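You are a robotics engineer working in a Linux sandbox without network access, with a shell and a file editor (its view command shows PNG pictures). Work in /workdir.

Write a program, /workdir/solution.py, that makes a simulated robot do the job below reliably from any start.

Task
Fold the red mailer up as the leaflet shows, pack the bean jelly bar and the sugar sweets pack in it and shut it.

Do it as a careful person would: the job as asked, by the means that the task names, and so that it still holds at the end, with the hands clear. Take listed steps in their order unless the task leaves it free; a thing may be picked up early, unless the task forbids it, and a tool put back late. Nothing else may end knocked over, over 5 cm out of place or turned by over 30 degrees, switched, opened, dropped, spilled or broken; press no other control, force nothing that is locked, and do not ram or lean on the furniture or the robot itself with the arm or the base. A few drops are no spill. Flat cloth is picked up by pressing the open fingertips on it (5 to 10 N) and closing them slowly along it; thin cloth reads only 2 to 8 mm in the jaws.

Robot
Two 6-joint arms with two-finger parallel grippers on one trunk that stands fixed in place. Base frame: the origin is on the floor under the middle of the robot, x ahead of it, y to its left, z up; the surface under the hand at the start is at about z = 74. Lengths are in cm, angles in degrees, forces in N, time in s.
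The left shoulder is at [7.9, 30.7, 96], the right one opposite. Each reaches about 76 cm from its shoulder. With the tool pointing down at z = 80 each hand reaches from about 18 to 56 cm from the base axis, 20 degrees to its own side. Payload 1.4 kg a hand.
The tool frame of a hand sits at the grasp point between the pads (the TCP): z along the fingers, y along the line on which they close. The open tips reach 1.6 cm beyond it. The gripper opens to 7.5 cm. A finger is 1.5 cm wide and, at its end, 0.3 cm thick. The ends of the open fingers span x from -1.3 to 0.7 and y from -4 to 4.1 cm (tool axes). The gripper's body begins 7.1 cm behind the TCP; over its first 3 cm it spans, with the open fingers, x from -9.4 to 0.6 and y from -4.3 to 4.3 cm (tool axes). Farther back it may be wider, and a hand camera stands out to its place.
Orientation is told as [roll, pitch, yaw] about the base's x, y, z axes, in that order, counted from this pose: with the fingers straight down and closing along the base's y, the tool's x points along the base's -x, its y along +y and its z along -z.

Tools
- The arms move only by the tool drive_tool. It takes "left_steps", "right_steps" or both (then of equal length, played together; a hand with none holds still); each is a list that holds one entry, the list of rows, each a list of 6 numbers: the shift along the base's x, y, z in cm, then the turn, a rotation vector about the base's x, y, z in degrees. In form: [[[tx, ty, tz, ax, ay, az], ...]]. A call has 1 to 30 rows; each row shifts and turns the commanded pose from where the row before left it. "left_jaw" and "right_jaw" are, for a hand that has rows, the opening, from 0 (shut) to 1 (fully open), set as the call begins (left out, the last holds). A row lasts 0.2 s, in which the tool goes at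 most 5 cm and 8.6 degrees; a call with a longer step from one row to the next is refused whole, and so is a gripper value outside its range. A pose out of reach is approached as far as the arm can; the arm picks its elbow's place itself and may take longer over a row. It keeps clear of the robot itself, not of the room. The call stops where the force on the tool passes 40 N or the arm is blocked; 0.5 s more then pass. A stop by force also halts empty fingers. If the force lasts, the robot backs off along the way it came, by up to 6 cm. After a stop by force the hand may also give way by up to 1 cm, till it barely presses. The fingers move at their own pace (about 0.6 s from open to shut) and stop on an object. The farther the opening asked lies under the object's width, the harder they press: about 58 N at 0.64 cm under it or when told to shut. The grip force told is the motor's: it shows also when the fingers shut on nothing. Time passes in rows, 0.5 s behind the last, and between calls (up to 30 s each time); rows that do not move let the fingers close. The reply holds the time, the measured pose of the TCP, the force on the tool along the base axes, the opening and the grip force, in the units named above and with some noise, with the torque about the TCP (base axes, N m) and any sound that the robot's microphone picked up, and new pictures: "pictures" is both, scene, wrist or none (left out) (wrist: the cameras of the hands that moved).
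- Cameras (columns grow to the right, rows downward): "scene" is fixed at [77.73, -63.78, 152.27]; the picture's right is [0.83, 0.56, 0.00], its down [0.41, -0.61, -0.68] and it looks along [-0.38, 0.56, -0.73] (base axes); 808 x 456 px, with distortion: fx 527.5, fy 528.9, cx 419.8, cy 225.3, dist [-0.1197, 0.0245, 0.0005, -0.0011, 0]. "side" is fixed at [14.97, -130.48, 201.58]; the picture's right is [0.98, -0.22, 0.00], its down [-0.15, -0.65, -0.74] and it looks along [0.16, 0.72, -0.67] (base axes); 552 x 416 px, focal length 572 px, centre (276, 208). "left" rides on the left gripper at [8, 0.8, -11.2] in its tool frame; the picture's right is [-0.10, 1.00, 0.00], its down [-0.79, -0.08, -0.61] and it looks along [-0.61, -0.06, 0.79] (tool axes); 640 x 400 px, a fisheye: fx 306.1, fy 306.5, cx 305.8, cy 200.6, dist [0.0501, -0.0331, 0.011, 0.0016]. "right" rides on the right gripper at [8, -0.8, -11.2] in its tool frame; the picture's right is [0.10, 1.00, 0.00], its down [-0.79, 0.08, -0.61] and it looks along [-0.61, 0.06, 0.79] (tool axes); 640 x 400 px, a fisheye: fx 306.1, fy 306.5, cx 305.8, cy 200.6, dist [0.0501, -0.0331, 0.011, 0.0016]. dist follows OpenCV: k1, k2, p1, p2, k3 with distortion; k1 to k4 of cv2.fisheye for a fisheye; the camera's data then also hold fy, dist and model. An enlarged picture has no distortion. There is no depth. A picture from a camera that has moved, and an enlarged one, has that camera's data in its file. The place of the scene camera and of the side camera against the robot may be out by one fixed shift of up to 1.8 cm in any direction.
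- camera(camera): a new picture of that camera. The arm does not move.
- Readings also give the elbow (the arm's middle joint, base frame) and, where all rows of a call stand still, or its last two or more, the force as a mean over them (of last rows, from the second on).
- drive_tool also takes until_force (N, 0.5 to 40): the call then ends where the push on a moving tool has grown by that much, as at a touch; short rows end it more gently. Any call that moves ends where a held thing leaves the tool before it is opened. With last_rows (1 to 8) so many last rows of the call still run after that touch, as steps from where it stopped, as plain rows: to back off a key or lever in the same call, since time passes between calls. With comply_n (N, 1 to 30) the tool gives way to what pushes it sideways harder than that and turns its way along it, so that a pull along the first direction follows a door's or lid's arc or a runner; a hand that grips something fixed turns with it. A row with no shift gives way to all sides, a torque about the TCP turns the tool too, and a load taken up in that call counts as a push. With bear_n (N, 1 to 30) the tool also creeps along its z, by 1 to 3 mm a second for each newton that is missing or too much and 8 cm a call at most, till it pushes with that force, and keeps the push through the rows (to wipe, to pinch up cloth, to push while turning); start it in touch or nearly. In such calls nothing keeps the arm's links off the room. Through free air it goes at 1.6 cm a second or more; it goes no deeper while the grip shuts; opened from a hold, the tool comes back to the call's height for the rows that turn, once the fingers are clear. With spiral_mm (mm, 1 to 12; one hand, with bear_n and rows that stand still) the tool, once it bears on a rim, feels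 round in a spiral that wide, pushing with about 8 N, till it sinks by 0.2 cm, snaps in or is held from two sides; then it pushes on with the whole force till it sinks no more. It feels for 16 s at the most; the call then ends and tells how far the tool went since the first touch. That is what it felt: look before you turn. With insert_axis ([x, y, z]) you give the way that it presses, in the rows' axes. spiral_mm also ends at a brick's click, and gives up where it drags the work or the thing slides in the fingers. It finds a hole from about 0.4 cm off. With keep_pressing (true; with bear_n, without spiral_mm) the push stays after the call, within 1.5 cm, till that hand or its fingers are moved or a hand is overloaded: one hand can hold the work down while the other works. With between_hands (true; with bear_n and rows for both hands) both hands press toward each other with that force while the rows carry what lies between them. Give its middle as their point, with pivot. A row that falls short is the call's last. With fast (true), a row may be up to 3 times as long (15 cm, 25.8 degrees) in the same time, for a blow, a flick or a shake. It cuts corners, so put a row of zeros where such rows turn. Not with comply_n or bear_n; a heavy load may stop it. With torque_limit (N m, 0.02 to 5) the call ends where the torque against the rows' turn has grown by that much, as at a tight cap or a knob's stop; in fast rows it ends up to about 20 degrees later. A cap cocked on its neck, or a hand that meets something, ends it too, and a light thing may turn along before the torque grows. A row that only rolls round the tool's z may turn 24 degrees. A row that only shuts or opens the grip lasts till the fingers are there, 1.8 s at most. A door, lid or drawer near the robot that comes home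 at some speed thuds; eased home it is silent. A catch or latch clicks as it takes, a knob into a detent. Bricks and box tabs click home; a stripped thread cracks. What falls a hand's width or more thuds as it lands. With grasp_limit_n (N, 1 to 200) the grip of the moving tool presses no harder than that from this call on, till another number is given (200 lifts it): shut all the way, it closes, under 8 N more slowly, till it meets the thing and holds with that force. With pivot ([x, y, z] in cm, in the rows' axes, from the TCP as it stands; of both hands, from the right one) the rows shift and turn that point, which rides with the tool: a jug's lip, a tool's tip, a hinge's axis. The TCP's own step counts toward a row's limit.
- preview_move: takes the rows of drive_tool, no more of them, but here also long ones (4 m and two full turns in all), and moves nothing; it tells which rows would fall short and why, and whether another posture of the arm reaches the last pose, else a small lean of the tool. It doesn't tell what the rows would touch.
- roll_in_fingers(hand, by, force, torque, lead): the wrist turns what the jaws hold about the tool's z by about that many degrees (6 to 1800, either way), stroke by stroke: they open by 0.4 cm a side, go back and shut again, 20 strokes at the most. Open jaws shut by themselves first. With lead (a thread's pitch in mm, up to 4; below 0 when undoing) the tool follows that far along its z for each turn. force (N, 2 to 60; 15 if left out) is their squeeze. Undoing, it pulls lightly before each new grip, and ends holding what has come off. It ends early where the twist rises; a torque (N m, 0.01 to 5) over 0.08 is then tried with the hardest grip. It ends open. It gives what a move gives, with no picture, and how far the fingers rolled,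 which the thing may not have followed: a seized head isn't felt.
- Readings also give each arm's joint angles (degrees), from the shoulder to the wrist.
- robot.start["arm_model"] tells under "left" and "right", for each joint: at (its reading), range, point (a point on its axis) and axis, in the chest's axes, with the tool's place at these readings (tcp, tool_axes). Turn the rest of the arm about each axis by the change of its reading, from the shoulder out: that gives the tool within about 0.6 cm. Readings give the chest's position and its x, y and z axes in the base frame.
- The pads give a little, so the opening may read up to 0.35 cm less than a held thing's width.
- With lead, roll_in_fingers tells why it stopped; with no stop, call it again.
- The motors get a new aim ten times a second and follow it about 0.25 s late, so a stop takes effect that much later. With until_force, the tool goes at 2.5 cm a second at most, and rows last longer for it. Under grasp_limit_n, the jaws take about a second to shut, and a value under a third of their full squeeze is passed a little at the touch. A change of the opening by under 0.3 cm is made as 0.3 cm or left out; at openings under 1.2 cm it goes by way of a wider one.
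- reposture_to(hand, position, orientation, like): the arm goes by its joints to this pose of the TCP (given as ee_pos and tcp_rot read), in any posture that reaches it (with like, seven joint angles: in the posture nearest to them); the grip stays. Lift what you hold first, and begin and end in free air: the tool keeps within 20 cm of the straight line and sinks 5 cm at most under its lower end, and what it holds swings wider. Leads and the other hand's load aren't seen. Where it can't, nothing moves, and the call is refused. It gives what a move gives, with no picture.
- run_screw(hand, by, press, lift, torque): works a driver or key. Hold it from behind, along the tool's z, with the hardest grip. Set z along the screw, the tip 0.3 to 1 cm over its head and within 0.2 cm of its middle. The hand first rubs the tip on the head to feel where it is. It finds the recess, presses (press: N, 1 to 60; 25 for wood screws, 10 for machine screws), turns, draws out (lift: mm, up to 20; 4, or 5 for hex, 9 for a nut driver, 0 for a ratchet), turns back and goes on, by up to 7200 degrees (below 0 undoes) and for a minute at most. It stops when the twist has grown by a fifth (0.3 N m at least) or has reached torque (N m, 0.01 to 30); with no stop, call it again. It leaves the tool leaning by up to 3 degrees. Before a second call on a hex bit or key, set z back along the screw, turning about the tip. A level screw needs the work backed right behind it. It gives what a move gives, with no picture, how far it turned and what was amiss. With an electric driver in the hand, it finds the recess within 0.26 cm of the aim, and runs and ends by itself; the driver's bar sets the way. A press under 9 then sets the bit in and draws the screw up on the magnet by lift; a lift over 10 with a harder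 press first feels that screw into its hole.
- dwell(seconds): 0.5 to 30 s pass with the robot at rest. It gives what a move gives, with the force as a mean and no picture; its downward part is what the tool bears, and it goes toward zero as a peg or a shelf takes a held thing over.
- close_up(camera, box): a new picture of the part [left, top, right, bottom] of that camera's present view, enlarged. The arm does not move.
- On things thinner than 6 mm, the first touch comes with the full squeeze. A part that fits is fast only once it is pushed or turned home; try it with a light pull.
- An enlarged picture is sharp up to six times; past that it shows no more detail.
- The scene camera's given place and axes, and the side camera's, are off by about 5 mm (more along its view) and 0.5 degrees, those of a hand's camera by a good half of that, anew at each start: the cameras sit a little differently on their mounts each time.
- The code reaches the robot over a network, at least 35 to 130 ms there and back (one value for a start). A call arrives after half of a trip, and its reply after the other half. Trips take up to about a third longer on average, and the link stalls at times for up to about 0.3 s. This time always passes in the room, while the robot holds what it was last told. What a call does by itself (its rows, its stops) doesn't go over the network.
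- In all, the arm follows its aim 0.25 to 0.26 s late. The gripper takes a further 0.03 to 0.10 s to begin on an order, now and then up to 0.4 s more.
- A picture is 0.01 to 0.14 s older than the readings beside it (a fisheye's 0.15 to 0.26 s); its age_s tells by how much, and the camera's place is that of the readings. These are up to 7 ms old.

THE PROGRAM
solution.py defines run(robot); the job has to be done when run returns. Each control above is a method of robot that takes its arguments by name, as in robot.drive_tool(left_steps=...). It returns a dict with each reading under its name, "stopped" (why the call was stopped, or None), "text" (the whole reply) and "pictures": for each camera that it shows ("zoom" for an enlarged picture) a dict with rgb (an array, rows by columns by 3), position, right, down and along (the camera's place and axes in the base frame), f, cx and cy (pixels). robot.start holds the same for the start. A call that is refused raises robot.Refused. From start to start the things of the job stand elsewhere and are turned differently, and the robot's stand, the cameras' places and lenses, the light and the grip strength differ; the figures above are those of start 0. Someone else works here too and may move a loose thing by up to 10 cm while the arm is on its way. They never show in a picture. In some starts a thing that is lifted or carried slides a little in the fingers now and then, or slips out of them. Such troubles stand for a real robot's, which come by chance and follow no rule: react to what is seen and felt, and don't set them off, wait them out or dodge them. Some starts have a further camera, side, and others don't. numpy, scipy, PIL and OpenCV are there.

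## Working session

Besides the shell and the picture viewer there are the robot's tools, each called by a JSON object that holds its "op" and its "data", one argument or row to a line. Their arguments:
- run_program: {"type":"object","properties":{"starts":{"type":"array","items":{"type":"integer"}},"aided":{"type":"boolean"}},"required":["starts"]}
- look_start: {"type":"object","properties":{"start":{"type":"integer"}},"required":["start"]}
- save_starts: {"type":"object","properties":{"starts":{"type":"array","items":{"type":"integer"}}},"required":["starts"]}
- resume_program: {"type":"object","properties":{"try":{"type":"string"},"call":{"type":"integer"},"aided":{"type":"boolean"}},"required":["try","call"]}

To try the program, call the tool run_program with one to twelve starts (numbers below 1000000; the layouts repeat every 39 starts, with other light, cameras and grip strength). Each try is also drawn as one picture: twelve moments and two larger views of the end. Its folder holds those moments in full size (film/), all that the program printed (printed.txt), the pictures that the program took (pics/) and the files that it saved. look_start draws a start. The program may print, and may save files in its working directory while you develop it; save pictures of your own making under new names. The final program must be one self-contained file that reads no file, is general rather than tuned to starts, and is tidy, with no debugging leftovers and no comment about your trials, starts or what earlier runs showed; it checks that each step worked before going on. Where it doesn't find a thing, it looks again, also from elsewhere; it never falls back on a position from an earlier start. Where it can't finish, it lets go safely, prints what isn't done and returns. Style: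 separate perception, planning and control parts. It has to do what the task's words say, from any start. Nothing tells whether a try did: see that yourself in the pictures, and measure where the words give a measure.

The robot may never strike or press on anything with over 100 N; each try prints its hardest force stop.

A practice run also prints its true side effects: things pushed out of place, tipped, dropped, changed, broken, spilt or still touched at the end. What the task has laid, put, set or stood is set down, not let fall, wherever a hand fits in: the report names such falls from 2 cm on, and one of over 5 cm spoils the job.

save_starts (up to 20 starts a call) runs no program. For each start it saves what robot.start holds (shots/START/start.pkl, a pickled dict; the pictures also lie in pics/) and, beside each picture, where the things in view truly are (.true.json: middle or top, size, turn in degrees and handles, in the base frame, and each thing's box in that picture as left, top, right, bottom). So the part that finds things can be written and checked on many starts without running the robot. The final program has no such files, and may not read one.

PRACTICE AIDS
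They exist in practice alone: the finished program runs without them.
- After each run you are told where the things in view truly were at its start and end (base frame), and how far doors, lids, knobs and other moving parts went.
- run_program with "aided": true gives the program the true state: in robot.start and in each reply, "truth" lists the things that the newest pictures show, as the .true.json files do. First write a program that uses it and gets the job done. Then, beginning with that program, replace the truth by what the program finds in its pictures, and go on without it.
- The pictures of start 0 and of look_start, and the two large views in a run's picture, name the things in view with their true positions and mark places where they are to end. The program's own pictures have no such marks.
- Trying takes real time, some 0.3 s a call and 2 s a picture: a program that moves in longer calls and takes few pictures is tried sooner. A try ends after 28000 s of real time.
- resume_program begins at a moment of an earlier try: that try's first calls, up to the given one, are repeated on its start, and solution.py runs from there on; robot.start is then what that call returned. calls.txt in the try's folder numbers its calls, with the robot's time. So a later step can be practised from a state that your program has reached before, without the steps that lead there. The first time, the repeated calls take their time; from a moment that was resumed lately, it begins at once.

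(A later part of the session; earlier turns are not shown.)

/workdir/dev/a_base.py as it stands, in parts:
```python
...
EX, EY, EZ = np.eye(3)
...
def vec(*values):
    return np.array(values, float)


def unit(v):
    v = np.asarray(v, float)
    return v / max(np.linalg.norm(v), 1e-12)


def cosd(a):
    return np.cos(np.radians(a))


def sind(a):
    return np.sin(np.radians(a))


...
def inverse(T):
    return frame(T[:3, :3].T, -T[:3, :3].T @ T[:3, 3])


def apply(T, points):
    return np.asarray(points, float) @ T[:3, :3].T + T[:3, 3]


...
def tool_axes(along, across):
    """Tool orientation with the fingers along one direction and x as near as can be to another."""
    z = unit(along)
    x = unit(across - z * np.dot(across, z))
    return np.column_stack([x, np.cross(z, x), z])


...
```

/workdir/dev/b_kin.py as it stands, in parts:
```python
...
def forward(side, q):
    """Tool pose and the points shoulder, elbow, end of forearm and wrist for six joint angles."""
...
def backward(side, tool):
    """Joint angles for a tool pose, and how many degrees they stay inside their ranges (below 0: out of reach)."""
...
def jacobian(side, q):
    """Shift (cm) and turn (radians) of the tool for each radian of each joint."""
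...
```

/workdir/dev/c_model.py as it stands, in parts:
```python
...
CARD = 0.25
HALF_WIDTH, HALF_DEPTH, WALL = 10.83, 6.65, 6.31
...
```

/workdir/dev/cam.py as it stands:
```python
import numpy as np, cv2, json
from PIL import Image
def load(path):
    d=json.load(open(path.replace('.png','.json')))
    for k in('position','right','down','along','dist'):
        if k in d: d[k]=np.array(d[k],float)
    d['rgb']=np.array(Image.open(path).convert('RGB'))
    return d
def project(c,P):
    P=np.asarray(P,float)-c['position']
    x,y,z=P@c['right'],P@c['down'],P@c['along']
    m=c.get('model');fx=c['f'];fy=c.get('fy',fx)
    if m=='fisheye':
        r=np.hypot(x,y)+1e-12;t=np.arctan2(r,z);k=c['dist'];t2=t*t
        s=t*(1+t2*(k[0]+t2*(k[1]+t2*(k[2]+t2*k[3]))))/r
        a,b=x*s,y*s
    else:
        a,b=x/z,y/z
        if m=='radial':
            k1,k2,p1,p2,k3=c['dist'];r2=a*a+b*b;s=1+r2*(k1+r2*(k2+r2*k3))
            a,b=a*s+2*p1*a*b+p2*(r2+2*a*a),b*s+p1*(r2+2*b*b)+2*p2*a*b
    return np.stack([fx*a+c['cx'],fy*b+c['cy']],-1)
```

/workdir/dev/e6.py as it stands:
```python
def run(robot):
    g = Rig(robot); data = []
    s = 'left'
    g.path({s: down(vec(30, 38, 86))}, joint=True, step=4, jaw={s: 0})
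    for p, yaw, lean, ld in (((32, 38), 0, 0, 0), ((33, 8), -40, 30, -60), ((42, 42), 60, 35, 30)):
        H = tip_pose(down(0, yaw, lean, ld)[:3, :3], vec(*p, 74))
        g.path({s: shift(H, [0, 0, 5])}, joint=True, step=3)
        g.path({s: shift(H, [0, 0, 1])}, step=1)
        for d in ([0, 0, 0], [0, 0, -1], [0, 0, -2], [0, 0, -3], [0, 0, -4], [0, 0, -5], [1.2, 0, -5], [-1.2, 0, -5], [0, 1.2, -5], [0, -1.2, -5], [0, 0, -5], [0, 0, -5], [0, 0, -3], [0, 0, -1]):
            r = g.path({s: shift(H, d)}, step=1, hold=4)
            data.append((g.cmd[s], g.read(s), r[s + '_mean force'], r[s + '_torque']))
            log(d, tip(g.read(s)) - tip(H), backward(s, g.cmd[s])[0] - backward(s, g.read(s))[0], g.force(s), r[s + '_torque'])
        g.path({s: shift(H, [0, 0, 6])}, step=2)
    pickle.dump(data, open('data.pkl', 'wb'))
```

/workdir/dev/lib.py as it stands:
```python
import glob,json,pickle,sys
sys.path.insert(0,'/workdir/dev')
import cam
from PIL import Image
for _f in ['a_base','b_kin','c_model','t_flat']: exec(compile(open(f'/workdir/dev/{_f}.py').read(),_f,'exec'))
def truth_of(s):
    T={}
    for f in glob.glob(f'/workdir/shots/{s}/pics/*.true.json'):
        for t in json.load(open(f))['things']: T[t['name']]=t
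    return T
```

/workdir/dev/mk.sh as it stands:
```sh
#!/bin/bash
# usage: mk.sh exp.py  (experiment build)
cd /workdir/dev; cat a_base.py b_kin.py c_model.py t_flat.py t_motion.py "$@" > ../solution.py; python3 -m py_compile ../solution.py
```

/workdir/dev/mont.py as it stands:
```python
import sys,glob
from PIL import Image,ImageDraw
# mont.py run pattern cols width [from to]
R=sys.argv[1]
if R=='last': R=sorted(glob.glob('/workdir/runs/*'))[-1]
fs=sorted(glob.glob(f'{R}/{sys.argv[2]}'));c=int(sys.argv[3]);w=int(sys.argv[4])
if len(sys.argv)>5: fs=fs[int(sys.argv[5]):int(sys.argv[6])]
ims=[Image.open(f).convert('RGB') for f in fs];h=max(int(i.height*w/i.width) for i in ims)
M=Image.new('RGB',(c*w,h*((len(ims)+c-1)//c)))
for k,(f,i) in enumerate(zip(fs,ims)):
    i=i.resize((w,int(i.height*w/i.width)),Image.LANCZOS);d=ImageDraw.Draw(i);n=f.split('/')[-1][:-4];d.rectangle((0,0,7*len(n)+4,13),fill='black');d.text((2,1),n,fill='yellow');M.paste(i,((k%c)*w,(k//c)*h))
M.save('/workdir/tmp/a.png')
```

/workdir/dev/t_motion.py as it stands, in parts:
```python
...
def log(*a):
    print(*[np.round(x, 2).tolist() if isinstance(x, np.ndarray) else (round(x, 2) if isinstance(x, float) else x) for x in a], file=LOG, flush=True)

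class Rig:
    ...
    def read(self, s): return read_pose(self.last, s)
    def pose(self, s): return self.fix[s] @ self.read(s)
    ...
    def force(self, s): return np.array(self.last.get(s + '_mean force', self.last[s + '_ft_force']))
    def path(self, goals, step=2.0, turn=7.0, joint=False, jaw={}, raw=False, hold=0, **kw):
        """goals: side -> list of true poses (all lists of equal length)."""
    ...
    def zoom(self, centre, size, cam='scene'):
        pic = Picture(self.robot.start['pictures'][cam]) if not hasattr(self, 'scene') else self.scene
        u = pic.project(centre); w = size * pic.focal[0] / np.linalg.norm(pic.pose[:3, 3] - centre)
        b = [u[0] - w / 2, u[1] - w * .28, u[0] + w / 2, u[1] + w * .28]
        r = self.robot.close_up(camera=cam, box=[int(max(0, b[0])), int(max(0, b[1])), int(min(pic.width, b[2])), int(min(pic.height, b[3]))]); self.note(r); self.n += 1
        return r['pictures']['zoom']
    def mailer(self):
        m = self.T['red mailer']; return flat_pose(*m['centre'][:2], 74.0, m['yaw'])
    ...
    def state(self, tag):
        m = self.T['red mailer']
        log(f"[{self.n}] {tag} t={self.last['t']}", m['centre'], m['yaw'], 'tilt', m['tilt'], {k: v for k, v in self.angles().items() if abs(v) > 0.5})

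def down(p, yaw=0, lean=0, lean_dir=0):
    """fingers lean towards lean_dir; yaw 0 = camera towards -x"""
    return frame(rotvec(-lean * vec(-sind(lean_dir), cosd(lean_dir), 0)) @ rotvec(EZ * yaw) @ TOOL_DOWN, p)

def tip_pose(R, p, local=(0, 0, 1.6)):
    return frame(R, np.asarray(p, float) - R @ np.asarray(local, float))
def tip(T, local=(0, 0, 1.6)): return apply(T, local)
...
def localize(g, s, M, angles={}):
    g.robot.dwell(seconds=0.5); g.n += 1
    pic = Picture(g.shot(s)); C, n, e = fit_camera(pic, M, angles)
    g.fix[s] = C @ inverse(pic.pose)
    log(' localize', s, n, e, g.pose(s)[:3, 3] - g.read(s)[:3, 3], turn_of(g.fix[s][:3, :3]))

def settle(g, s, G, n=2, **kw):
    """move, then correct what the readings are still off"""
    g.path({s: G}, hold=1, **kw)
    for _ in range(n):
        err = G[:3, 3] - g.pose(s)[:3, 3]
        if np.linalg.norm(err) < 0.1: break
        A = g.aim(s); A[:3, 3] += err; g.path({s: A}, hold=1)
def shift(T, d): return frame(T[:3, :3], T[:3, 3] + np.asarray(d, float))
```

{"op": "run_program", "data": {
  "starts": [8]
}}

```text
start 8: the program crashed; ended at 34 s after 21 calls; force stops 1, the hardest at 40 N; side effects: none; picture: runs/010_start8/film.png
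truly, at the start (base frame, cm): red mailer middle [41.2, -12.3, 74.1], turned -102.0 degrees; bean jelly bar middle [53.4, 21.4, 74.9], turned 106.0 degrees; red mailer inside top [41.6, -12.4, 74.3], turned -102.0 degrees; sugar sweets pack middle [53.4, -49.1, 74.9], turned 80.0 degrees; red mailer right outer wall middle [38.3, -26.0, 74.1], turned to 0.0 degrees (shut 90.0, open 0.0); red mailer right wall top middle [37.5, -29.4, 74.1], turned to 0.0 degrees (shut 90.0, open 0.0); red mailer right inner wall middle [36.8, -32.8, 74.1], turned to 0.0 degrees (shut 90.0, open 0.0); red mailer right front ear middle [28.9, -23.4, 74.1], turned to -0.0 degrees (shut 90.0, open 0.0); red mailer right back ear middle [47.8, -27.5, 74.1], turned to 0.0 degrees (shut 90.0, open 0.0); red mailer front wall middle [31.7, -10.2, 74.1], turned to 0.0 degrees (shut 90.0, open 0.0); red mailer back wall middle [50.8, -14.4, 74.1], turned to -0.0 degrees (shut 90.0, open 0.0); red mailer right lid wing middle [57.8, -28.2, 74.1], turned to 0.0 degrees (shut 90.0, open 0.0); red mailer lid middle [60.2, -16.4, 74.1], turned to -0.0 degrees (shut 90.0, open 0.0); red mailer left outer wall middle [44.2, 1.4, 74.1], turned to 0.0 degrees (shut 90.0, open 0.0); red mailer left front ear middle [34.6, 2.9, 74.1], turned to -0.0 degrees (shut 90.0, open 0.0); red mailer left back ear middle [53.5, -1.2, 74.1], turned to 0.0 degrees (shut 90.0, open 0.0)
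truly, at the end (base frame, cm): red mailer middle [41.2, -12.3, 74.1], turned -102.0 degrees; bean jelly bar middle [53.4, 21.4, 74.9], turned 106.0 degrees; red mailer inside top [41.6, -12.4, 74.3], turned -102.0 degrees; sugar sweets pack middle [53.4, -49.1, 74.9], turned 80.0 degrees; red mailer left front ear middle [34.6, 2.9, 74.1], turned to -0.0 degrees (shut 90.0, open 0.0); red mailer left inner wall middle [45.6, 8.1, 74.1], turned to 0.0 degrees (shut 90.0, open 0.0); red mailer left wall top middle [44.9, 4.8, 74.1], turned to 0.0 degrees (shut 90.0, open 0.0); red mailer left outer wall middle [44.2, 1.4, 74.1], turned to 0.0 degrees (shut 90.0, open 0.0); red mailer front wall middle [31.7, -10.2, 74.1], turned to 0.0 degrees (shut 90.0, open 0.0); red mailer right outer wall middle [38.3, -26.0, 74.1], turned to 0.0 degrees (shut 90.0, open 0.0); red mailer right wall top middle [37.5, -29.4, 74.1], turned to 0.0 degrees (shut 90.0, open 0.0); red mailer right inner wall middle [36.8, -32.8, 74.1], turned to 0.0 degrees (shut 90.0, open 0.0); red mailer right front ear middle [28.9, -23.4, 74.1], turned to -0.0 degrees (shut 90.0, open 0.0); red mailer left back ear middle [53.5, -1.2, 74.1], turned to 0.0 degrees (shut 90.0, open 0.0); red mailer right back ear middle [47.8, -27.5, 74.1], turned to 0.0 degrees (shut 90.0, open 0.0); red mailer back wall middle [50.8, -14.4, 74.1], turned to -0.0 degrees (shut 90.0, open 0.0)
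truly, parts that move: red mailer right outer wall turns from 90 (shut) to 0 (open) degrees: 0 at the start, 0 to 0 on the way, 0 at the end; red mailer right wall top turns from 90 (shut) to 0 (open) degrees: 0 at the start, 0 to 0 on the way, 0 at the end; red mailer right inner wall turns from 90 (shut) to 0 (open) degrees: 0 at the start, 0 to 0 on the way, 0 at the end; red mailer right front ear turns from 90 (shut) to 0 (open) degrees: -0 at the start, -0 to -0 on the way, -0 at the end; red mailer right back ear turns from 90 (shut) to 0 (open) degrees: 0 at the start, 0 to 0 on the way, 0 at the end; red mailer front wall turns from 90 (shut) to 0 (open) degrees: 0 at the start, 0 to 0 on the way, 0 at the end; red mailer back wall turns from 90 (shut) to 0 (open) degrees: -0 at the start, -0 to -0 on the way, -0 at the end; red mailer right lid wing turns from 90 (shut) to 0 (open) degrees: 0 at the start, 0 to 0 on the way, 0 at the end
Traceback (most recent call last):
  File "solution.py", line 460, in run
    data.append((g.cmd[s], g.read(s), r[s + '_mean force'], r[s + '_torque']))
                                      ~^^^^^^^^^^^^^^^^^^^
KeyError: 'left_mean force'
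```

```bash
cd /workdir; R=$(ls -d runs/*|tail -1); head -28 $R/log.txt; cat > tmp/stiff2.py <<'E'
exec(open('dev/lib.py').read())
np.set_printoptions(suppress=True,linewidth=200)
data=pickle.load(open(sys.argv[1]+'/data.pkl','rb'));s='left';E=[];Tq=[]
for cmd,T,F,M in data:
    q=backward(s,T)[0];J=jacobian(s,q);J[:3]/=100
    Tq.append(-J.T@np.r_[F,M]);E.append(np.radians(backward(s,cmd)[0]-q))
E=np.array(E);Tq=np.array(Tq)
for j in range(6):
    k=np.polyfit(E[:,j],Tq[:,j],1);print('  j',j,'K %.1f off %.2f res %.2f | err mean %.2f rms %.2f deg, tq rms %.2f'%(*k,np.std(Tq[:,j]-np.polyval(k,E[:,j])),np.degrees(E[:,j].mean()),np.degrees(np.sqrt((E[:,j]**2).mean())),np.sqrt((Tq[:,j]**2).mean())))
E
python3 tmp/stiff2.py $R
```

```text
[0, 0, 0] [0.15, 0.19, 0.34] [0.02, 0.63, 0.14, -0.35, -0.41, 0.12] [-0.72, 0.37, 1.46] [0.05, 0.05, -0.02]
[0, 0, -1] [0.23, 0.24, -0.17] [0.1, 1.54, 0.28, -1.2, -0.35, 0.2] [-0.61, 0.25, 6.93] [-0.03, -0.07, -0.04]
[0, 0, -2] [0.24, 0.23, -0.25] [0.07, 3.16, 0.57, -3.22, -0.38, 0.17] [-2.88, 0.29, 13.76] [-0.06, -0.11, -0.02]
[0, 0, -3] [0.23, 0.23, -0.36] [0.01, 4.56, 1.07, -5.51, -0.48, 0.11] [-2.84, -0.1, 22.04] [-0.07, -0.13, -0.06]
[0, 0, -4] [0.26, 0.26, -0.45] [0.01, 5.81, 1.89, -8.17, -0.54, 0.11] [-2.65, -0.36, 29.28] [-0.13, -0.11, -0.01]
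[0, 0, -5] [0.04, 0.26, -0.79] [0.07, 6.7, 2.33, -10.53, -0.61, 0.17] [-2.19, -0.7, 34.79] [-0.11, -0.18, -0.04]
[1.2, 0, -5] [0.18, 0.19, -0.66] [0.01, 6.42, 2.03, -12.03, -1.33, 0.09] [-2.08, -0.22, 33.22] [-0.13, -0.1, -0.03]
[-1.2, 0, -5] [-0.29, 0.31, -0.87] [-0.63, 6.58, 3.17, -10.03, -1.31, -0.82] [1.83, -1.94, 35.95] [-0.08, -0.03, 0.05]
[0, 1.2, -5] [-0.05, 0.52, -0.81] [-0.85, 6.52, 2.31, -11.05, 0.51, -0.96] [-0.92, -3.89, 34.21] [-0.06, -0.08, -0.02]
[0, -1.2, -5] [-0.1, 0.04, -0.77] [0.59, 6.35, 2.91, -11.05, -2.88, 0.49] [0.8, 1.86, 33.93] [-0.19, 0.01, 0.02]
[0, 0, -5] [-0.01, 0.34, -0.76] [-0.71, 6.56, 2.48, -10.75, -2.28, -0.71] [-0.27, -2.48, 34.24] [-0.02, -0.1, 0.05]
[0, 0, -5] [-0.01, 0.34, -0.76] [-0.66, 6.55, 2.51, -10.78, -2.18, -0.66] [0.09, -2.05, 33.93] [0.0, -0.11, -0.04]
[0, 0, -3] [0.21, 0.36, -0.37] [-0.52, 3.77, 2.15, -6.69, -1.85, -0.51] [2.73, -1.02, 21.1] [-0.05, 0.07, 0.05]
[0, 0, -1] [0.2, 0.35, -0.19] [-0.3, 1.03, 0.91, -1.88, -1.43, -0.3] [3.74, -0.23, 6.03] [0.0, 0.05, 0.0]
  stopped: stopped in row 2 (left hand): the force on the tool passed its limit at 40 N (the readings are from after the stop); the commanded pose is now the measured oneTraceback (most recent call last):
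  File "/workdir/tmp/stiff2.py", line 3, in <module>
    data=pickle.load(open(sys.argv[1]+'/data.pkl','rb'));s='left';E=[];Tq=[]
                     ~~~~^^^^^^^^^^^^^^^^^^^^^^^^^^^^^^
FileNotFoundError: [Errno 2] No such file or directory: 'runs/010_start8/data.pkl'
```

```bash
cd /workdir; tail -5 runs/010_start8/calls.txt; cat > tmp/q.py <<'E'
exec(open('dev/lib.py').read()); import os; os.chdir('tmp'); exec(open('../dev/t_motion.py').read())
np.set_printoptions(suppress=True,linewidth=200,precision=2)
for p, yaw, lean, ld in (((32, 38), 0, 0, 0), ((33, 8), -40, 30, -60), ((42, 42), 60, 35, 30)):
    H = tip_pose(down(0, yaw, lean, ld)[:3, :3], vec(*p, 74)); q,sl=backward('left',H); print(q,sl,forward('left',q)[1]); J=jacobian('left',q); J[:3]/=100
    print(np.linalg.svd(J)[1])
E
python3 tmp/q.py; python3 dev/mont.py last 'film/*.png' 2 700 10 12
```

```text
17 27.5 s drive_tool
18 28.9 s drive_tool
19 31.7 s drive_tool
20 33.1 s drive_tool
21 34.0 s drive_tool
[-14.74  29.88 123.67  26.45  90.   -14.74] 51.33282956742096 [[  7.93  30.51  96.  ]
 [ 20.65  33.86 118.89]
 [ 36.4   38.    99.63]
 [ 36.4   38.    92.23]]
[1.82 1.42 1.01 0.22 0.21 0.16]
[ 32.8   25.87 135.58  -8.63  76.79  -4.  ] 39.41719978505631 [[  7.68  28.92  96.  ]
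 [ 17.36  22.68 119.75]
 [ 28.69  15.38  98.44]
 [ 31.54  13.55  91.85]]
[1.86 1.42 1.01 0.21 0.18 0.16]
[-19.73  27.48 138.   -20.05  95.87  38.44] 36.997124727720234 [[  7.88  30.68  96.  ]
 [ 19.35  34.79 119.42]
 [ 30.6   38.82  97.21]
 [ 34.55  40.24  91.12]]
[1.85 1.45 1.01 0.21 0.18 0.16]
```

View /workdir/tmp/a.png

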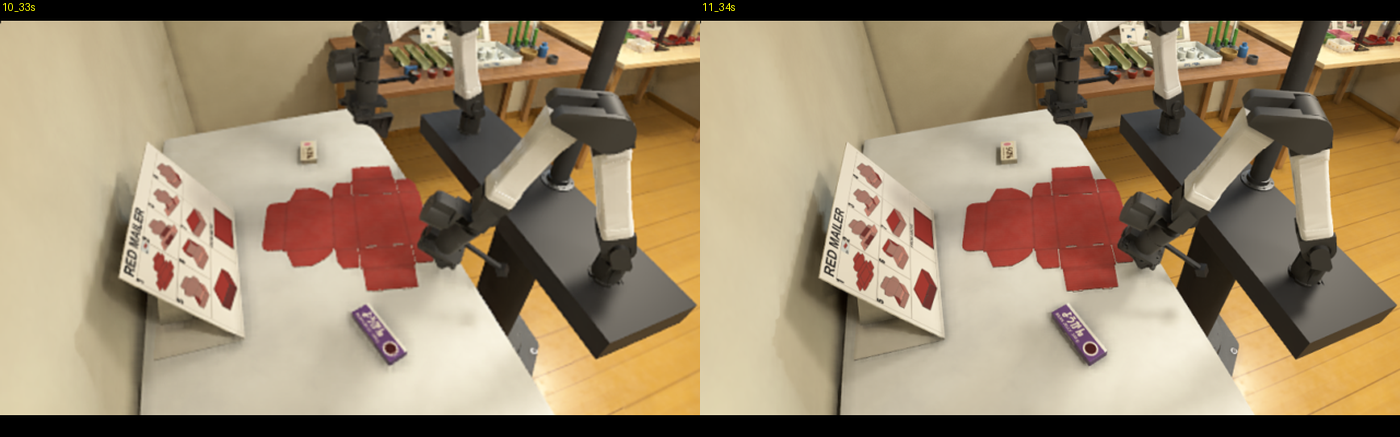

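```bash
cd /workdir; sed -i 's/r = g.path({s: shift(H, d)}, step=1, hold=4)/r = g.path({s: shift(H, d)}, step=.4, hold=4)/; s/r\[s + ._mean force.\], r/g.force(s), r/; s/-5\]/-4\]/g; s/\[0, 0, -4\], \[0, 0, -4\], \[1.2/[0, 0, -4], [1.2/' dev/e6.py; sed -i 's/((42, 42), 60, 35, 30))/((42, 42), 60, 35, 30), ((58, 36), 0, 10, 0), ((45, 50), -60, 30, 110))/' dev/e6.py; dev/mk.sh e6.py
```

```text
(no output)
```

{"op": "run_program", "data": {
  "starts": [8],
  "aided": true
}}

```text
start 8: the program ran to its end; ended at 167 s after 81 calls; force stops 19, the hardest at 46 N; side effects: none; picture: runs/011_start8/film.png
truly, at the start (base frame, cm): red mailer middle [41.2, -12.3, 74.1], turned -102.0 degrees; bean jelly bar middle [53.4, 21.4, 74.9], turned 106.0 degrees; red mailer inside top [41.6, -12.4, 74.3], turned -102.0 degrees; sugar sweets pack middle [53.4, -49.1, 74.9], turned 80.0 degrees; red mailer right outer wall middle [38.3, -26.0, 74.1], turned to 0.0 degrees (shut 90.0, open 0.0); red mailer right wall top middle [37.5, -29.4, 74.1], turned to 0.0 degrees (shut 90.0, open 0.0); red mailer right inner wall middle [36.8, -32.8, 74.1], turned to 0.0 degrees (shut 90.0, open 0.0); red mailer right front ear middle [28.9, -23.4, 74.1], turned to -0.0 degrees (shut 90.0, open 0.0); red mailer right back ear middle [47.8, -27.5, 74.1], turned to 0.0 degrees (shut 90.0, open 0.0); red mailer front wall middle [31.7, -10.2, 74.1], turned to 0.0 degrees (shut 90.0, open 0.0); red mailer back wall middle [50.8, -14.4, 74.1], turned to -0.0 degrees (shut 90.0, open 0.0); red mailer right lid wing middle [57.8, -28.2, 74.1], turned to 0.0 degrees (shut 90.0, open 0.0); red mailer lid middle [60.2, -16.4, 74.1], turned to -0.0 degrees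 (shut 90.0, open 0.0); red mailer left outer wall middle [44.2, 1.4, 74.1], turned to 0.0 degrees (shut 90.0, open 0.0); red mailer left front ear middle [34.6, 2.9, 74.1], turned to -0.0 degrees (shut 90.0, open 0.0); red mailer left back ear middle [53.5, -1.2, 74.1], turned to 0.0 degrees (shut 90.0, open 0.0)
truly, at the end (base frame, cm): red mailer middle [41.2, -12.3, 74.1], turned -102.0 degrees; bean jelly bar middle [53.4, 21.4, 74.9], turned 106.0 degrees; red mailer inside top [41.6, -12.4, 74.3], turned -102.0 degrees; sugar sweets pack middle [53.4, -49.1, 74.9], turned 80.0 degrees; red mailer right outer wall middle [38.3, -26.0, 74.1], turned to 0.0 degrees (shut 90.0, open 0.0); red mailer right wall top middle [37.5, -29.4, 74.1], turned to 0.0 degrees (shut 90.0, open 0.0); red mailer right inner wall middle [36.8, -32.8, 74.1], turned to 0.0 degrees (shut 90.0, open 0.0); red mailer right front ear middle [28.9, -23.4, 74.1], turned to -0.0 degrees (shut 90.0, open 0.0); red mailer right back ear middle [47.8, -27.5, 74.1], turned to 0.0 degrees (shut 90.0, open 0.0); red mailer front wall middle [31.7, -10.2, 74.1], turned to 0.0 degrees (shut 90.0, open 0.0); red mailer back wall middle [50.8, -14.4, 74.1], turned to -0.0 degrees (shut 90.0, open 0.0); red mailer right lid wing middle [57.8, -28.2, 74.1], turned to 0.0 degrees (shut 90.0, open 0.0); red mailer lid middle [60.2, -16.4, 74.1], turned to -0.0 degrees (shut 90.0, open 0.0); red mailer left outer wall middle [44.2, 1.4, 74.1], turned to 0.0 degrees (shut 90.0, open 0.0); red mailer left front ear middle [34.6, 2.9, 74.1], turned to -0.0 degrees (shut 90.0, open 0.0); red mailer left back ear middle [53.5, -1.2, 74.1], turned to 0.0 degrees (shut 90.0, open 0.0)
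truly, parts that move: red mailer right outer wall turns from 90 (shut) to 0 (open) degrees: 0 at the start, 0 to 0 on the way, 0 at the end; red mailer right wall top turns from 90 (shut) to 0 (open) degrees: 0 at the start, 0 to 0 on the way, 0 at the end; red mailer right inner wall turns from 90 (shut) to 0 (open) degrees: 0 at the start, 0 to 0 on the way, 0 at the end; red mailer right front ear turns from 90 (shut) to 0 (open) degrees: -0 at the start, -0 to -0 on the way, -0 at the end; red mailer right back ear turns from 90 (shut) to 0 (open) degrees: 0 at the start, 0 to 0 on the way, 0 at the end; red mailer front wall turns from 90 (shut) to 0 (open) degrees: 0 at the start, 0 to 0 on the way, 0 at the end; red mailer back wall turns from 90 (shut) to 0 (open) degrees: -0 at the start, -0 to -0 on the way, -0 at the end; red mailer right lid wing turns from 90 (shut) to 0 (open) degrees: 0 at the start, 0 to 0 on the way, 0 at the end
```

```bash
cd /workdir; R=$(ls -d runs/*|tail -1); grep -E "stopp|^\[0, 0, -4|^\[0, 0, -2|^\[1.2|^\[0, 1.2" $R/log.txt | cut -c1-170; python3 tmp/stiff2.py $R
```

```text
[0, 0, -2] [0.28, 0.25, -0.26] [0.07, 3.08, 0.68, -3.25, -0.38, 0.27] [-2.73, 0.24, 14.13] [-0.06, -0.11, -0.02]
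[0, 0, -4] [0.29, 0.27, -0.47] [0.0, 5.73, 1.96, -8.17, -0.54, 0.2] [-2.55, -0.38, 29.33] [-0.13, -0.06, -0.02]
[1.2, 0, -4] [0.33, 0.22, -0.48] [0.06, 5.26, 1.6, -9.64, -1.23, 0.15] [-2.18, 0.07, 26.95] [-0.17, -0.05, 0.01]
[0, 1.2, -4] [0.19, 0.58, -0.47] [-0.88, 5.63, 1.9, -8.7, 0.5, -0.98] [-1.03, -3.65, 28.88] [0.0, -0.11, -0.02]
[0, 0, -4] [0.26, 0.42, -0.45] [-0.49, 5.57, 2.17, -8.38, -1.92, -0.49] [-0.3, -2.11, 28.21] [-0.04, -0.07, 0.02]
[0, 0, -4] [0.26, 0.42, -0.45] [-0.49, 5.57, 2.17, -8.38, -1.92, -0.49] [-0.19, -1.95, 28.18] [-0.04, -0.06, 0.05]
[0, 0, -2] [0.31, -0.05, 0.59] [0.58, 5.38, 0.5, -5.33, 0.71, -0.12] [-7.74, 9.43, 28.86] [0.3, 0.2, -0.04]
  stopped: stopped in row 5 (left hand): the force on the tool passed its limit at 41 N (the readings are from after the stop); the commanded pose is now the measured one
  stopped: stopped in row 9 (left hand): the force on the tool passed its limit at 43 N (the readings are from after the stop); the commanded pose is now the measured one
[0, 0, -4] [-0.64, 0.08, 0.75] [0.0, 0.0, 0.0, 0.0, 0.0, 0.0] [-0.3, 1.2, 5.7] [0.13, 0.09, -0.02]
  stopped: stopped in row 9 (left hand): the force on the tool passed its limit at 42 N (the readings are from after the stop); the commanded pose is now the measured one
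[1.2, 0, -4] [-1.27, 0.32, 0.65] [0.0, 0.0, 0.0, 0.0, 0.0, 0.0] [-0.9, 1.9, 4.1] [0.08, 0.11, -0.02]
  stopped: stopped in row 8 (left hand): the force on the tool passed its limit at 42 N (the readings are from after the stop); the commanded pose is now the measured one
  stopped: stopped in row 10 (left hand): the force on the tool passed its limit at 46 N (the readings are from after the stop); the commanded pose is now the measured on
[0, 1.2, -4] [-2.88, 0.77, 0.59] [0.0, 0.0, 0.0, 0.0, 0.0, 0.0] [-0.6, 1.5, 5.7] [0.03, 0.14, 0.01]
  stopped: stopped in row 9 (left hand): the force on the tool passed its limit at 44 N (the readings are from after the stop); the commanded pose is now the measured one
  stopped: stopped in row 9 (left hand): the force on the tool passed its limit at 44 N (the readings are from after the stop); the commanded pose is now the measured one
[0, 0, -4] [-4.6, 1.25, 0.62] [0.0, 0.0, 0.0, 0.0, 0.0, 0.0] [0.2, 0.4, 2.6] [-0.04, 0.11, 0.01]
  stopped: stopped in row 11 (left hand): the force on the tool passed its limit at 42 N (the readings are from after the stop); the commanded pose is now the measured on
[0, 0, -4] [-4.17, 1.1, 0.57] [0.0, 0.0, 0.0, 0.0, 0.0, 0.0] [-0.1, 0.2, 2.7] [0.03, 0.11, -0.01]
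  stopped: stopped in row 11 (left hand): the force on the tool passed its limit at 43 N (the readings are from after the stop); the commanded pose is now the measured on
  stopped: stopped in row 4 (left hand): the force on the tool passed its limit at 42 N (the readings are from after the stop); the commanded pose is now the measured one
[0, 0, -2] [0.62, -0.11, 0.95] [0.0, 0.0, 0.0, 0.0, 0.0, 0.0] [-0.9, -0.4, 5.4] [0.02, 0.13, -0.04]
  stopped: stopped in row 9 (left hand): the force on the tool passed its limit at 44 N (the readings are from after the stop); the commanded pose is now the measured one
  stopped: stopped in row 9 (left hand): the force on the tool passed its limit at 44 N (the readings are from after the stop); the commanded pose is now the measured one
[0, 0, -4] [0.44, -0.13, 0.96] [0.0, 0.0, 0.0, 0.0, 0.0, 0.0] [-3.1, -1.3, 5.9] [-0.04, 0.13, 0.01]
  stopped: stopped in row 7 (left hand): the force on the tool passed its limit at 41 N (the readings are from after the stop); the commanded pose is now the measured one
[1.2, 0, -4] [0.36, -0.18, 1.0] [0.0, 0.0, 0.0, 0.0, 0.0, 0.0] [0.9, -0.2, 3.4] [0.01, 0.13, 0.04]
  stopped: stopped in row 10 (left hand): the force on the tool passed its limit at 45 N (the readings are from after the stop); the commanded pose is now the measured on
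  stopped: stopped in row 7 (left hand): the force on the tool passed its limit at 41 N (the readings are from after the stop); the commanded pose is now the measured one
[0, 1.2, -4] [0.23, -0.23, 1.04] [0.0, 0.0, 0.0, 0.0, 0.0, 0.0] [-1.1, -2.0, 5.7] [-0.02, 0.15, 0.0]
  stopped: stopped in row 8 (left hand): the force on the tool passed its limit at 42 N (the readings are from after the stop); the commanded pose is now the measured one
  stopped: stopped in row 8 (left hand): the force on the tool passed its limit at 40 N (the readings are from after the stop); the commanded pose is now the measured one
[0, 0, -4] [0.05, -0.45, 1.01] [0.0, 0.0, 0.0, 0.0, 0.0, 0.0] [-3.9, -2.0, 4.2] [-0.02, 0.12, 0.02]
  stopped: stopped in row 8 (left hand): the force on the tool passed its limit at 41 N (the readings are from after the stop); the commanded pose is now the measured one
[0, 0, -4] [-0.04, -0.54, 1.0] [0.0, 0.0, 0.0, 0.0, 0.0, 0.0] [-1.2, -0.6, 5.4] [-0.02, 0.14, 0.0]
  stopped: stopped in row 8 (left hand): the force on the tool passed its limit at 42 N (the readings are from after the stop); the commanded pose is now the measured one
[0, 0, -2] [0.08, 0.36, 0.1] [0.29, 1.92, 0.94, -2.53, -0.27, -0.02] [6.81, 1.14, 8.52] [-0.04, 0.19, 0.02]
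[0, 0, -4] [0.06, 0.38, -0.06] [0.31, 3.98, 1.03, -4.68, -0.26, 0.01] [0.63, 0.46, 13.02] [-0.03, 0.24, 0.01]
[1.2, 0, -4] [1.3, 0.49, 0.52] [0.41, 5.81, -1.58, -3.3, -0.28, 0.09] [-7.66, -0.34, 15.15] [-0.04, 0.15, 0.01]
[0, 1.2, -4] [-0.01, 0.76, -0.07] [-0.39, 4.42, 0.09, -4.32, 0.1, -0.68] [-9.01, -2.74, 12.48] [0.01, 0.1, 0.06]
[0, 0, -4] [0.0, 0.5, -0.05] [0.07, 4.22, 0.55, -4.42, -1.38, -0.04] [-7.61, -0.99, 12.65] [0.04, 0.12, 0.05]
[0, 0, -4] [0.0, 0.5, -0.05] [0.07, 4.22, 0.56, -4.42, -1.39, -0.13] [-7.34, -0.65, 12.68] [0.03, 0.07, 0.04]
[0, 0, -2] [0.58, -0.04, 0.27] [-0.44, 2.32, 1.0, -3.01, -0.75, 0.1] [-4.43, -3.22, 8.79] [-0.14, 0.03, 0.01]
[0, 0, -4] [0.57, -0.05, 0.09] [-1.1, 3.65, 1.66, -6.41, -2.83, -0.18] [-4.91, -6.17, 14.64] [-0.23, 0.08, -0.01]
[1.2, 0, -4] [0.62, -0.09, 0.03] [-0.97, 3.39, 1.05, -8.18, -3.15, -0.46] [-6.7, -6.17, 14.5] [-0.16, 0.05, 0.02]
[0, 1.2, -4] [0.55, 0.08, 0.09] [-2.5, 3.72, 1.3, -7.18, -2.85, -1.05] [-5.04, -10.1, 15.36] [-0.09, 0.07, 0.04]
[0, 0, -4] [0.55, -0.06, 0.09] [-1.47, 3.39, 1.42, -6.0, -4.05, -0.74] [-3.06, -7.25, 13.81] [-0.04, 0.04, 0.08]
[0, 0, -4] [0.55, -0.06, 0.09] [-1.47, 3.39, 1.42, -6.0, -4.05, -0.74] [-2.99, -7.05, 13.97] [-0.09, 0.01, 0.11]
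  j 0 K 74.0 off -0.01 res 0.47 | err mean -0.19 rms 0.65 deg, tq rms 0.96
  j 1 K 57.9 off 1.39 res 1.36 | err mean 2.33 rms 3.07 deg, tq rms 4.47
  j 2 K 56.9 off 0.38 res 1.01 | err mean 0.76 rms 1.19 deg, tq rms 1.77
  j 3 K 9.6 off -0.07 res 0.77 | err mean -3.27 rms 4.51 deg, tq rms 1.11
  j 4 K 11.8 off 0.07 res 0.23 | err mean -0.78 rms 1.66 deg, tq rms 0.39
  j 5 K 10.8 off -0.04 res 0.09 | err mean -0.10 rms 0.43 deg, tq rms 0.13
```

```bash
cd /workdir; cat > tmp/stiff3.py <<'E'
exec(open('dev/lib.py').read())
np.set_printoptions(suppress=True,linewidth=200,precision=2)
data=pickle.load(open('runs/011_start8/data.pkl','rb'));s='left';E=[];Tq=[]
for i,(cmd,T,F,M) in enumerate(data):
    q=backward(s,T)[0];J=jacobian(s,q);J[:3]/=100
    e=np.radians(backward(s,cmd)[0]-q)
    if np.abs(e).max()<1e-4: continue
    tq=-J.T@np.r_[F,M]
    K=np.array([80,80,80,10,10,10.])
    if i%13 in(0,1,2,3,4,5,6,12): print(i,np.degrees(e),'tq',tq,'Ke',K*e)
E
python3 tmp/stiff3.py
```

```text
0 [ 0.03  0.6   0.23 -0.4  -0.41  0.23] tq [ 0.15  0.21 -0.14 -0.26 -0.18  0.04] Ke [ 0.04  0.83  0.32 -0.07 -0.07  0.04]
1 [ 0.14  1.48  0.38 -1.25 -0.35  0.24] tq [ 0.12  1.39  0.19 -0.56 -0.09  0.03] Ke [ 0.2   2.07  0.53 -0.22 -0.06  0.04]
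2 [ 0.07  3.08  0.68 -3.25 -0.38  0.27] tq [ 0.27  3.16  0.68 -1.1  -0.25  0.03] Ke [ 0.1   4.3   0.95 -0.57 -0.07  0.05]
3 [-0.01  4.51  1.21 -5.59 -0.48  0.19] tq [ 0.07  4.93  1.38 -1.52 -0.22  0.04] Ke [-0.01  6.3   1.69 -0.98 -0.08  0.03]
4 [ 0.    5.73  1.96 -8.17 -0.54  0.2 ] tq [ 0.09  6.98  2.35 -1.9  -0.28  0.01] Ke [ 0.    8.    2.74 -1.43 -0.09  0.04]
5 [ 0.06  5.26  1.6  -9.64 -1.23  0.15] tq [ 0.21  6.47  2.08 -1.95 -0.31  0.01] Ke [ 0.09  7.34  2.23 -1.68 -0.21  0.03]
6 [-0.55  5.58  2.91 -7.68 -1.13 -0.65] tq [-0.6   7.65  4.03 -0.87  0.02 -0.12] Ke [-0.77  7.8   4.07 -1.34 -0.2  -0.11]
12 [-0.26  0.96  1.08 -2.   -1.33 -0.26] tq [-0.18  2.07  1.72  0.22  0.01 -0.05] Ke [-0.36  1.33  1.5  -0.35 -0.23 -0.04]
13 [-0.04  1.6   0.24 -1.21 -0.55 -0.07] tq [ 0.19  2.15  0.75 -0.05  0.07 -0.06] Ke [-0.06  2.23  0.34 -0.21 -0.1  -0.01]
14 [ 0.25  3.5   0.4  -3.31  0.04 -0.07] tq [ 0.42  4.1   0.77 -0.41  0.27 -0.1 ] Ke [ 0.34  4.88  0.56 -0.58  0.01 -0.01]
15 [ 0.58  5.38  0.5  -5.33  0.71 -0.12] tq [ 0.84  6.62  0.64 -0.94  0.41 -0.13] Ke [ 0.81  7.52  0.7  -0.93  0.12 -0.02]
25 [  0.73   4.06  -0.15 -11.68   4.37  -1.99] tq [ 1.38  7.13  0.94 -1.81  0.79 -0.45] Ke [ 1.02  5.66 -0.2  -2.04  0.76 -0.35]
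26 [-1.26  1.23  1.29 -2.07 -1.99  0.42] tq [-0.02  4.1   0.61  0.    0.04  0.  ] Ke [-1.76  1.72  1.8  -0.36 -0.35  0.07]
27 [-1.34  3.29  1.41 -4.26 -2.04  0.36] tq [ 0.02  6.69  0.57 -0.2   0.11  0.05] Ke [-1.87  4.59  1.97 -0.74 -0.36  0.06]
38 [ 0.2   4.24 -0.8  -3.15  2.17  0.52] tq [ 0.41  7.03 -0.77 -0.79  0.35  0.14] Ke [ 0.28  5.91 -1.12 -0.55  0.38  0.09]
39 [ 0.29  0.34 -0.08 -0.03 -0.29 -0.11] tq [ 0.34  0.77  0.18 -0.27 -0.06  0.  ] Ke [ 0.41  0.48 -0.11 -0.   -0.05 -0.02]
40 [ 0.3   1.13  0.43 -1.22 -0.28 -0.1 ] tq [ 0.22  4.11  3.16  1.47 -0.07  0.02] Ke [ 0.42  1.57  0.6  -0.21 -0.05 -0.02]
41 [ 0.29  1.92  0.94 -2.53 -0.27 -0.02] tq [ 0.18  5.48  3.87  1.49 -0.06  0.02] Ke [ 0.4   2.69  1.31 -0.44 -0.05 -0.  ]
42 [ 0.3   2.98  1.   -3.65 -0.26 -0.  ] tq [ 0.16  6.15  3.71  0.81 -0.08  0.04] Ke [ 0.42  4.16  1.4  -0.64 -0.05 -0.  ]
43 [ 0.31  3.98  1.03 -4.68 -0.26  0.01] tq [ 0.21  6.43  3.19 -0.08 -0.09  0.01] Ke [ 0.44  5.56  1.43 -0.82 -0.05  0.  ]
44 [ 0.41  5.81 -1.58 -3.3  -0.28  0.09] tq [ 0.33  6.11  1.8  -1.99 -0.11 -0.02] Ke [ 0.57  8.12 -2.21 -0.58 -0.05  0.02]
45 [ 0.2   3.29  2.35 -3.89 -0.33 -0.13] tq [ 0.05  6.21  4.34  1.46 -0.03  0.04] Ke [ 0.28  4.59  3.28 -0.68 -0.06 -0.02]
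51 [ 0.14  1.6  -0.54 -0.73 -1.18 -0.07] tq [ 0.12  0.37 -1.36 -2.09 -0.12 -0.06] Ke [ 0.19  2.24 -0.75 -0.13 -0.21 -0.01]
52 [ 0.11  0.54  0.8  -0.45  1.06  0.05] tq [-0.15  0.94  0.14 -0.3  -0.09 -0.07] Ke [ 0.16  0.75  1.11 -0.08  0.19  0.01]
53 [-0.05  1.53  0.9  -1.67  0.47  0.09] tq [ 0.1   1.5  -0.67 -1.27 -0.39 -0.22] Ke [-0.07  2.13  1.26 -0.29  0.08  0.02]
54 [-0.44  2.32  1.   -3.01 -0.75  0.1 ] tq [-0.42  2.51 -0.15 -1.3  -0.57 -0.17] Ke [-0.61  3.23  1.39 -0.53 -0.13  0.02]
55 [-0.75  3.11  1.17 -4.58 -1.69  0.16] tq [-1.16  3.59  0.1  -1.61 -0.69 -0.19] Ke [-1.05  4.34  1.63 -0.8  -0.3   0.03]
56 [-1.1   3.65  1.66 -6.41 -2.83 -0.18] tq [-1.53  4.6   0.46 -1.78 -0.88 -0.17] Ke [-1.54  5.09  2.32 -1.12 -0.49 -0.03]
57 [-0.97  3.39  1.05 -8.18 -3.15 -0.46] tq [-1.17  4.23 -0.09 -2.18 -0.88 -0.31] Ke [-1.35  4.73  1.47 -1.43 -0.55 -0.08]
58 [-1.64  3.37  2.5  -4.77 -3.64 -0.53] tq [-3.48  5.97  3.23  0.02 -0.7   0.09] Ke [-2.29  4.71  3.5  -0.83 -0.64 -0.09]
64 [-0.85  0.31  1.8  -2.41 -2.07 -0.23] tq [-2.35  2.68  2.24  0.68 -0.07  0.12] Ke [-1.18  0.43  2.51 -0.42 -0.36 -0.04]
```

```bash
cd /workdir; cat >> dev/b_kin.py <<'E'


JOINT_STIFFNESS = vec(80.0, 80.0, 80.0, 10.0, 10.0, 10.0)
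TIP = vec(0.0, 0.0, 1.6)


def joint_lead(side, q, force, point=TIP):
    """Degrees by which the aim of the soft joints must lead for a point of the tool to push with a force."""
    arm = forward(side, q)[0][:3, :3] @ point
    torque = jacobian(side, q).T @ np.r_[force, np.cross(arm, force)] / 100.0
    return np.degrees(torque / JOINT_STIFFNESS)
E
cat >> dev/t_motion.py <<'E'

def loaded(g, s, G, F, point=TIP):
    q = backward(s, inverse(g.fix[s]) @ G)[0]
    return g.fix[s] @ forward(s, q + joint_lead(s, q, np.asarray(F, float), point))[0]
def pushing(g, s):
    q = backward(s, g.read(s))[0]; e = np.radians(backward(s, g.cmd[s])[0] - q); J = jacobian(s, q); J[:3] /= 100
    w = 1 / vec(.3, .8, .6, .08, .08, .08)
    return np.linalg.lstsq(J[:3].T * w[:, None], JOINT_STIFFNESS * e * w, rcond=None)[0]
E
cat > dev/e7.py <<'E'
def run(robot):
    g = Rig(robot); M = g.mailer(); X, Y = M[:3, 0], M[:3, 1]; Mi = inverse(M)
    RL = tool_axes(unit(-EZ + 0.6 * X + 0.1 * Y), -Y)
    H = tip_pose(RL, apply(M, [1, 3.5, CARD]))
    g.path({'left': shift(H, [0, 0, 7]), 'right': down(apply(M, [14, -14, 16]))}, joint=True, step=4, jaw={'left': 0, 'right': 0})
    localize(g, 'left', M)
    settle(g, 'left', shift(H, [0, 0, 0.6]))
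    g.path({'left': [H, loaded(g, 'left', H, -22 * EZ)]}, step=.7, hold=3)
    log(g.force('left'), pushing(g, 'left'), apply(Mi, tip(g.pose('left'))))
    s = 'right'
    def rep(tag):
        g.zoom(apply(M, [0, -5, 3]), 40); g.state(tag); log('      ', apply(Mi, tip(g.pose(s))), g.force(s) @ M[:3, :3], pushing(g, s) @ M[:3, :3])
    def at(y, z, lean=0): return tip_pose(tool_axes(-cosd(lean) * EZ + sind(lean) * Y, X), apply(M, [6, y, z]))
    def arc(a, r, lean=0): return at(-HALF_DEPTH - r * cosd(a) - .3, r * sind(a), lean)
    def edge(a, N, T): return loaded(g, s, arc(a, 6.3), N * (cosd(a) * Y - sind(a) * EZ) + T * (sind(a) * Y + cosd(a) * EZ))
    g.path({s: at(-14, 7)}, joint=True, step=4)
    localize(g, s, M)
    settle(g, s, at(-13.9, .6))
    g.path({s: [at(-13.9, 0), loaded(g, s, at(-13.9, 0), -3 * EZ), edge(0, 10, -2)]}, step=.5, hold=2); rep('push')
    g.path({s: [edge(0, 10, 3), edge(10, 10, 4), edge(20, 8, 4)]}, step=.4, hold=2); rep('20')
    g.path({s: [edge(30, 6, 4), edge(45, 5, 4), edge(60, 4, 4)]}, step=.4, hold=2); rep('60')
    g.path({s: [at(-12, 4), at(-14.5, 2.0)]}, step=1, hold=2); rep('free')
    robot.dwell(seconds=10); rep('later')
    for a, lean in ((90, 15), (110, 30), (130, 45)):
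        def face(b): return loaded(g, s, arc(b, 4.5, min(lean, max(0, b - 80))), 3 * (sind(b) * Y + cosd(b) * EZ))
        g.path({s: [at(-14, 1.0)] + [face(b) for b in range(30, a + 1, 10)]}, step=.7, hold=2); rep(f'to {a}')
        if a == 110: robot.dwell(seconds=10); rep('held')
        g.path({s: [arc(b, 4.5, min(lean, max(0, b - 80))) for b in range(a, 50, -10)] + [at(-14, 2)]}, step=1, hold=2); rep('free')
        robot.dwell(seconds=10); rep('later')
    robot.dwell(seconds=30); rep('later')
E
dev/mk.sh e7.py
```

```text
(no output)
```

{"op": "run_program", "data": {
  "starts": [12],
  "aided": true
}}

```text
start 12: the program ran to its end; ended at 150 s after 44 calls; force stops 0; side effects: gift is still touched; picture: runs/012_start12/film.png
truly, at the start (base frame, cm): red mailer middle [43.7, -1.0, 74.1], turned -86.0 degrees; bean jelly bar middle [51.2, 23.9, 74.9], turned 130.0 degrees; red mailer inside top [44.1, -1.0, 74.3], turned -86.0 degrees; sugar sweets pack middle [42.2, -33.6, 74.9], turned 109.0 degrees; red mailer right front ear middle [34.9, -15.1, 74.1], turned to -0.0 degrees (shut 90.0, open 0.0); red mailer left front ear middle [33.3, 11.9, 74.1], turned to -0.0 degrees (shut 90.0, open 0.0); red mailer left wall top middle [42.7, 16.5, 74.1], turned to 0.0 degrees (shut 90.0, open 0.0); red mailer left inner wall middle [42.5, 19.9, 74.1], turned to 0.0 degrees (shut 90.0, open 0.0); red mailer left outer wall middle [42.9, 13.0, 74.1], turned to 0.0 degrees (shut 90.0, open 0.0); red mailer front wall middle [34.0, -1.6, 74.1], turned to 0.0 degrees (shut 90.0, open 0.0); red mailer right outer wall middle [44.6, -15.0, 74.1], turned to 0.0 degrees (shut 90.0, open 0.0); red mailer right wall top middle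 [44.8, -18.5, 74.1], turned to 0.0 degrees (shut 90.0, open 0.0); red mailer right inner wall middle [45.0, -21.9, 74.1], turned to 0.0 degrees (shut 90.0, open 0.0); red mailer left back ear middle [52.6, 13.1, 74.1], turned to 0.0 degrees (shut 90.0, open 0.0); red mailer right back ear middle [54.2, -13.9, 74.1], turned to 0.0 degrees (shut 90.0, open 0.0); red mailer back wall middle [53.5, -0.4, 74.1], turned to -0.0 degrees (shut 90.0, open 0.0)
truly, at the end (base frame, cm): red mailer middle [44.3, -0.7, 74.1], turned -84.0 degrees; bean jelly bar middle [51.2, 23.9, 74.9], turned 130.0 degrees; red mailer inside top [44.7, -0.7, 74.3], turned -84.0 degrees; sugar sweets pack middle [42.2, -33.6, 74.9], turned 109.0 degrees; red mailer back wall middle [54.1, 0.2, 74.1], turned to 0.0 degrees (shut 90.0, open 0.0); red mailer front wall middle [34.6, -1.7, 74.2], turned to 0.2 degrees (shut 90.0, open 0.0); red mailer right front ear middle [36.0, -15.1, 74.2], turned to -0.0 degrees (shut 90.0, open 0.0); red mailer left outer wall middle [42.9, 13.2, 74.2], turned to 0.0 degrees (shut 90.0, open 0.0); red mailer left back ear middle [52.6, 13.6, 74.2], turned to 0.0 degrees (shut 90.0, open 0.0); red mailer right outer wall middle [45.6, -14.7, 74.2], turned to 0.1 degrees (shut 90.0, open 0.0); red mailer right back ear middle [55.2, -13.2, 74.2], turned to 0.0 degrees (shut 90.0, open 0.0); red mailer lid middle [63.6, 1.1, 74.1], turned to -0.0 degrees (shut 90.0, open 0.0); red mailer left wall top middle [42.6, 16.7, 74.2], turned to -0.0 degrees (shut 90.0, open 0.0); red mailer right wall top middle [46.0, -18.1, 74.2], turned to -0.0 degrees (shut 90.0, open 0.0); red mailer left front ear middle [33.4, 11.8, 74.2], turned to -0.0 degrees (shut 90.0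, open 0.0); red mailer left lid wing middle [62.6, 13.2, 74.2], turned to 0.0 degrees (shut 90.0, open 0.0)
truly, parts that move: red mailer right front ear turns from 90 (shut) to 0 (open) degrees: -0 at the start, -0 to -0 on the way, -0 at the end; red mailer left front ear turns from 90 (shut) to 0 (open) degrees: -0 at the start, -0 to -0 on the way, -0 at the end; red mailer left wall top turns from 90 (shut) to 0 (open) degrees: 0 at the start, 0 to 0 on the way, -0 at the end; red mailer left inner wall turns from 90 (shut) to 0 (open) degrees: 0 at the start, 0 to 0 on the way, 0 at the end; red mailer left outer wall turns from 90 (shut) to 0 (open) degrees: 0 at the start, 0 to 0 on the way, 0 at the end; red mailer front wall turns from 90 (shut) to 0 (open) degrees: 0 at the start, 0 to 0.4 on the way, 0.2 at the end; red mailer right outer wall turns from 90 (shut) to 0 (open) degrees: 0 at the start, 0 to 0.1 on the way, 0.1 at the end; red mailer right wall top turns from 90 (shut) to 0 (open) degrees: 0 at the start, 0 to 0 on the way, -0 at the end
```

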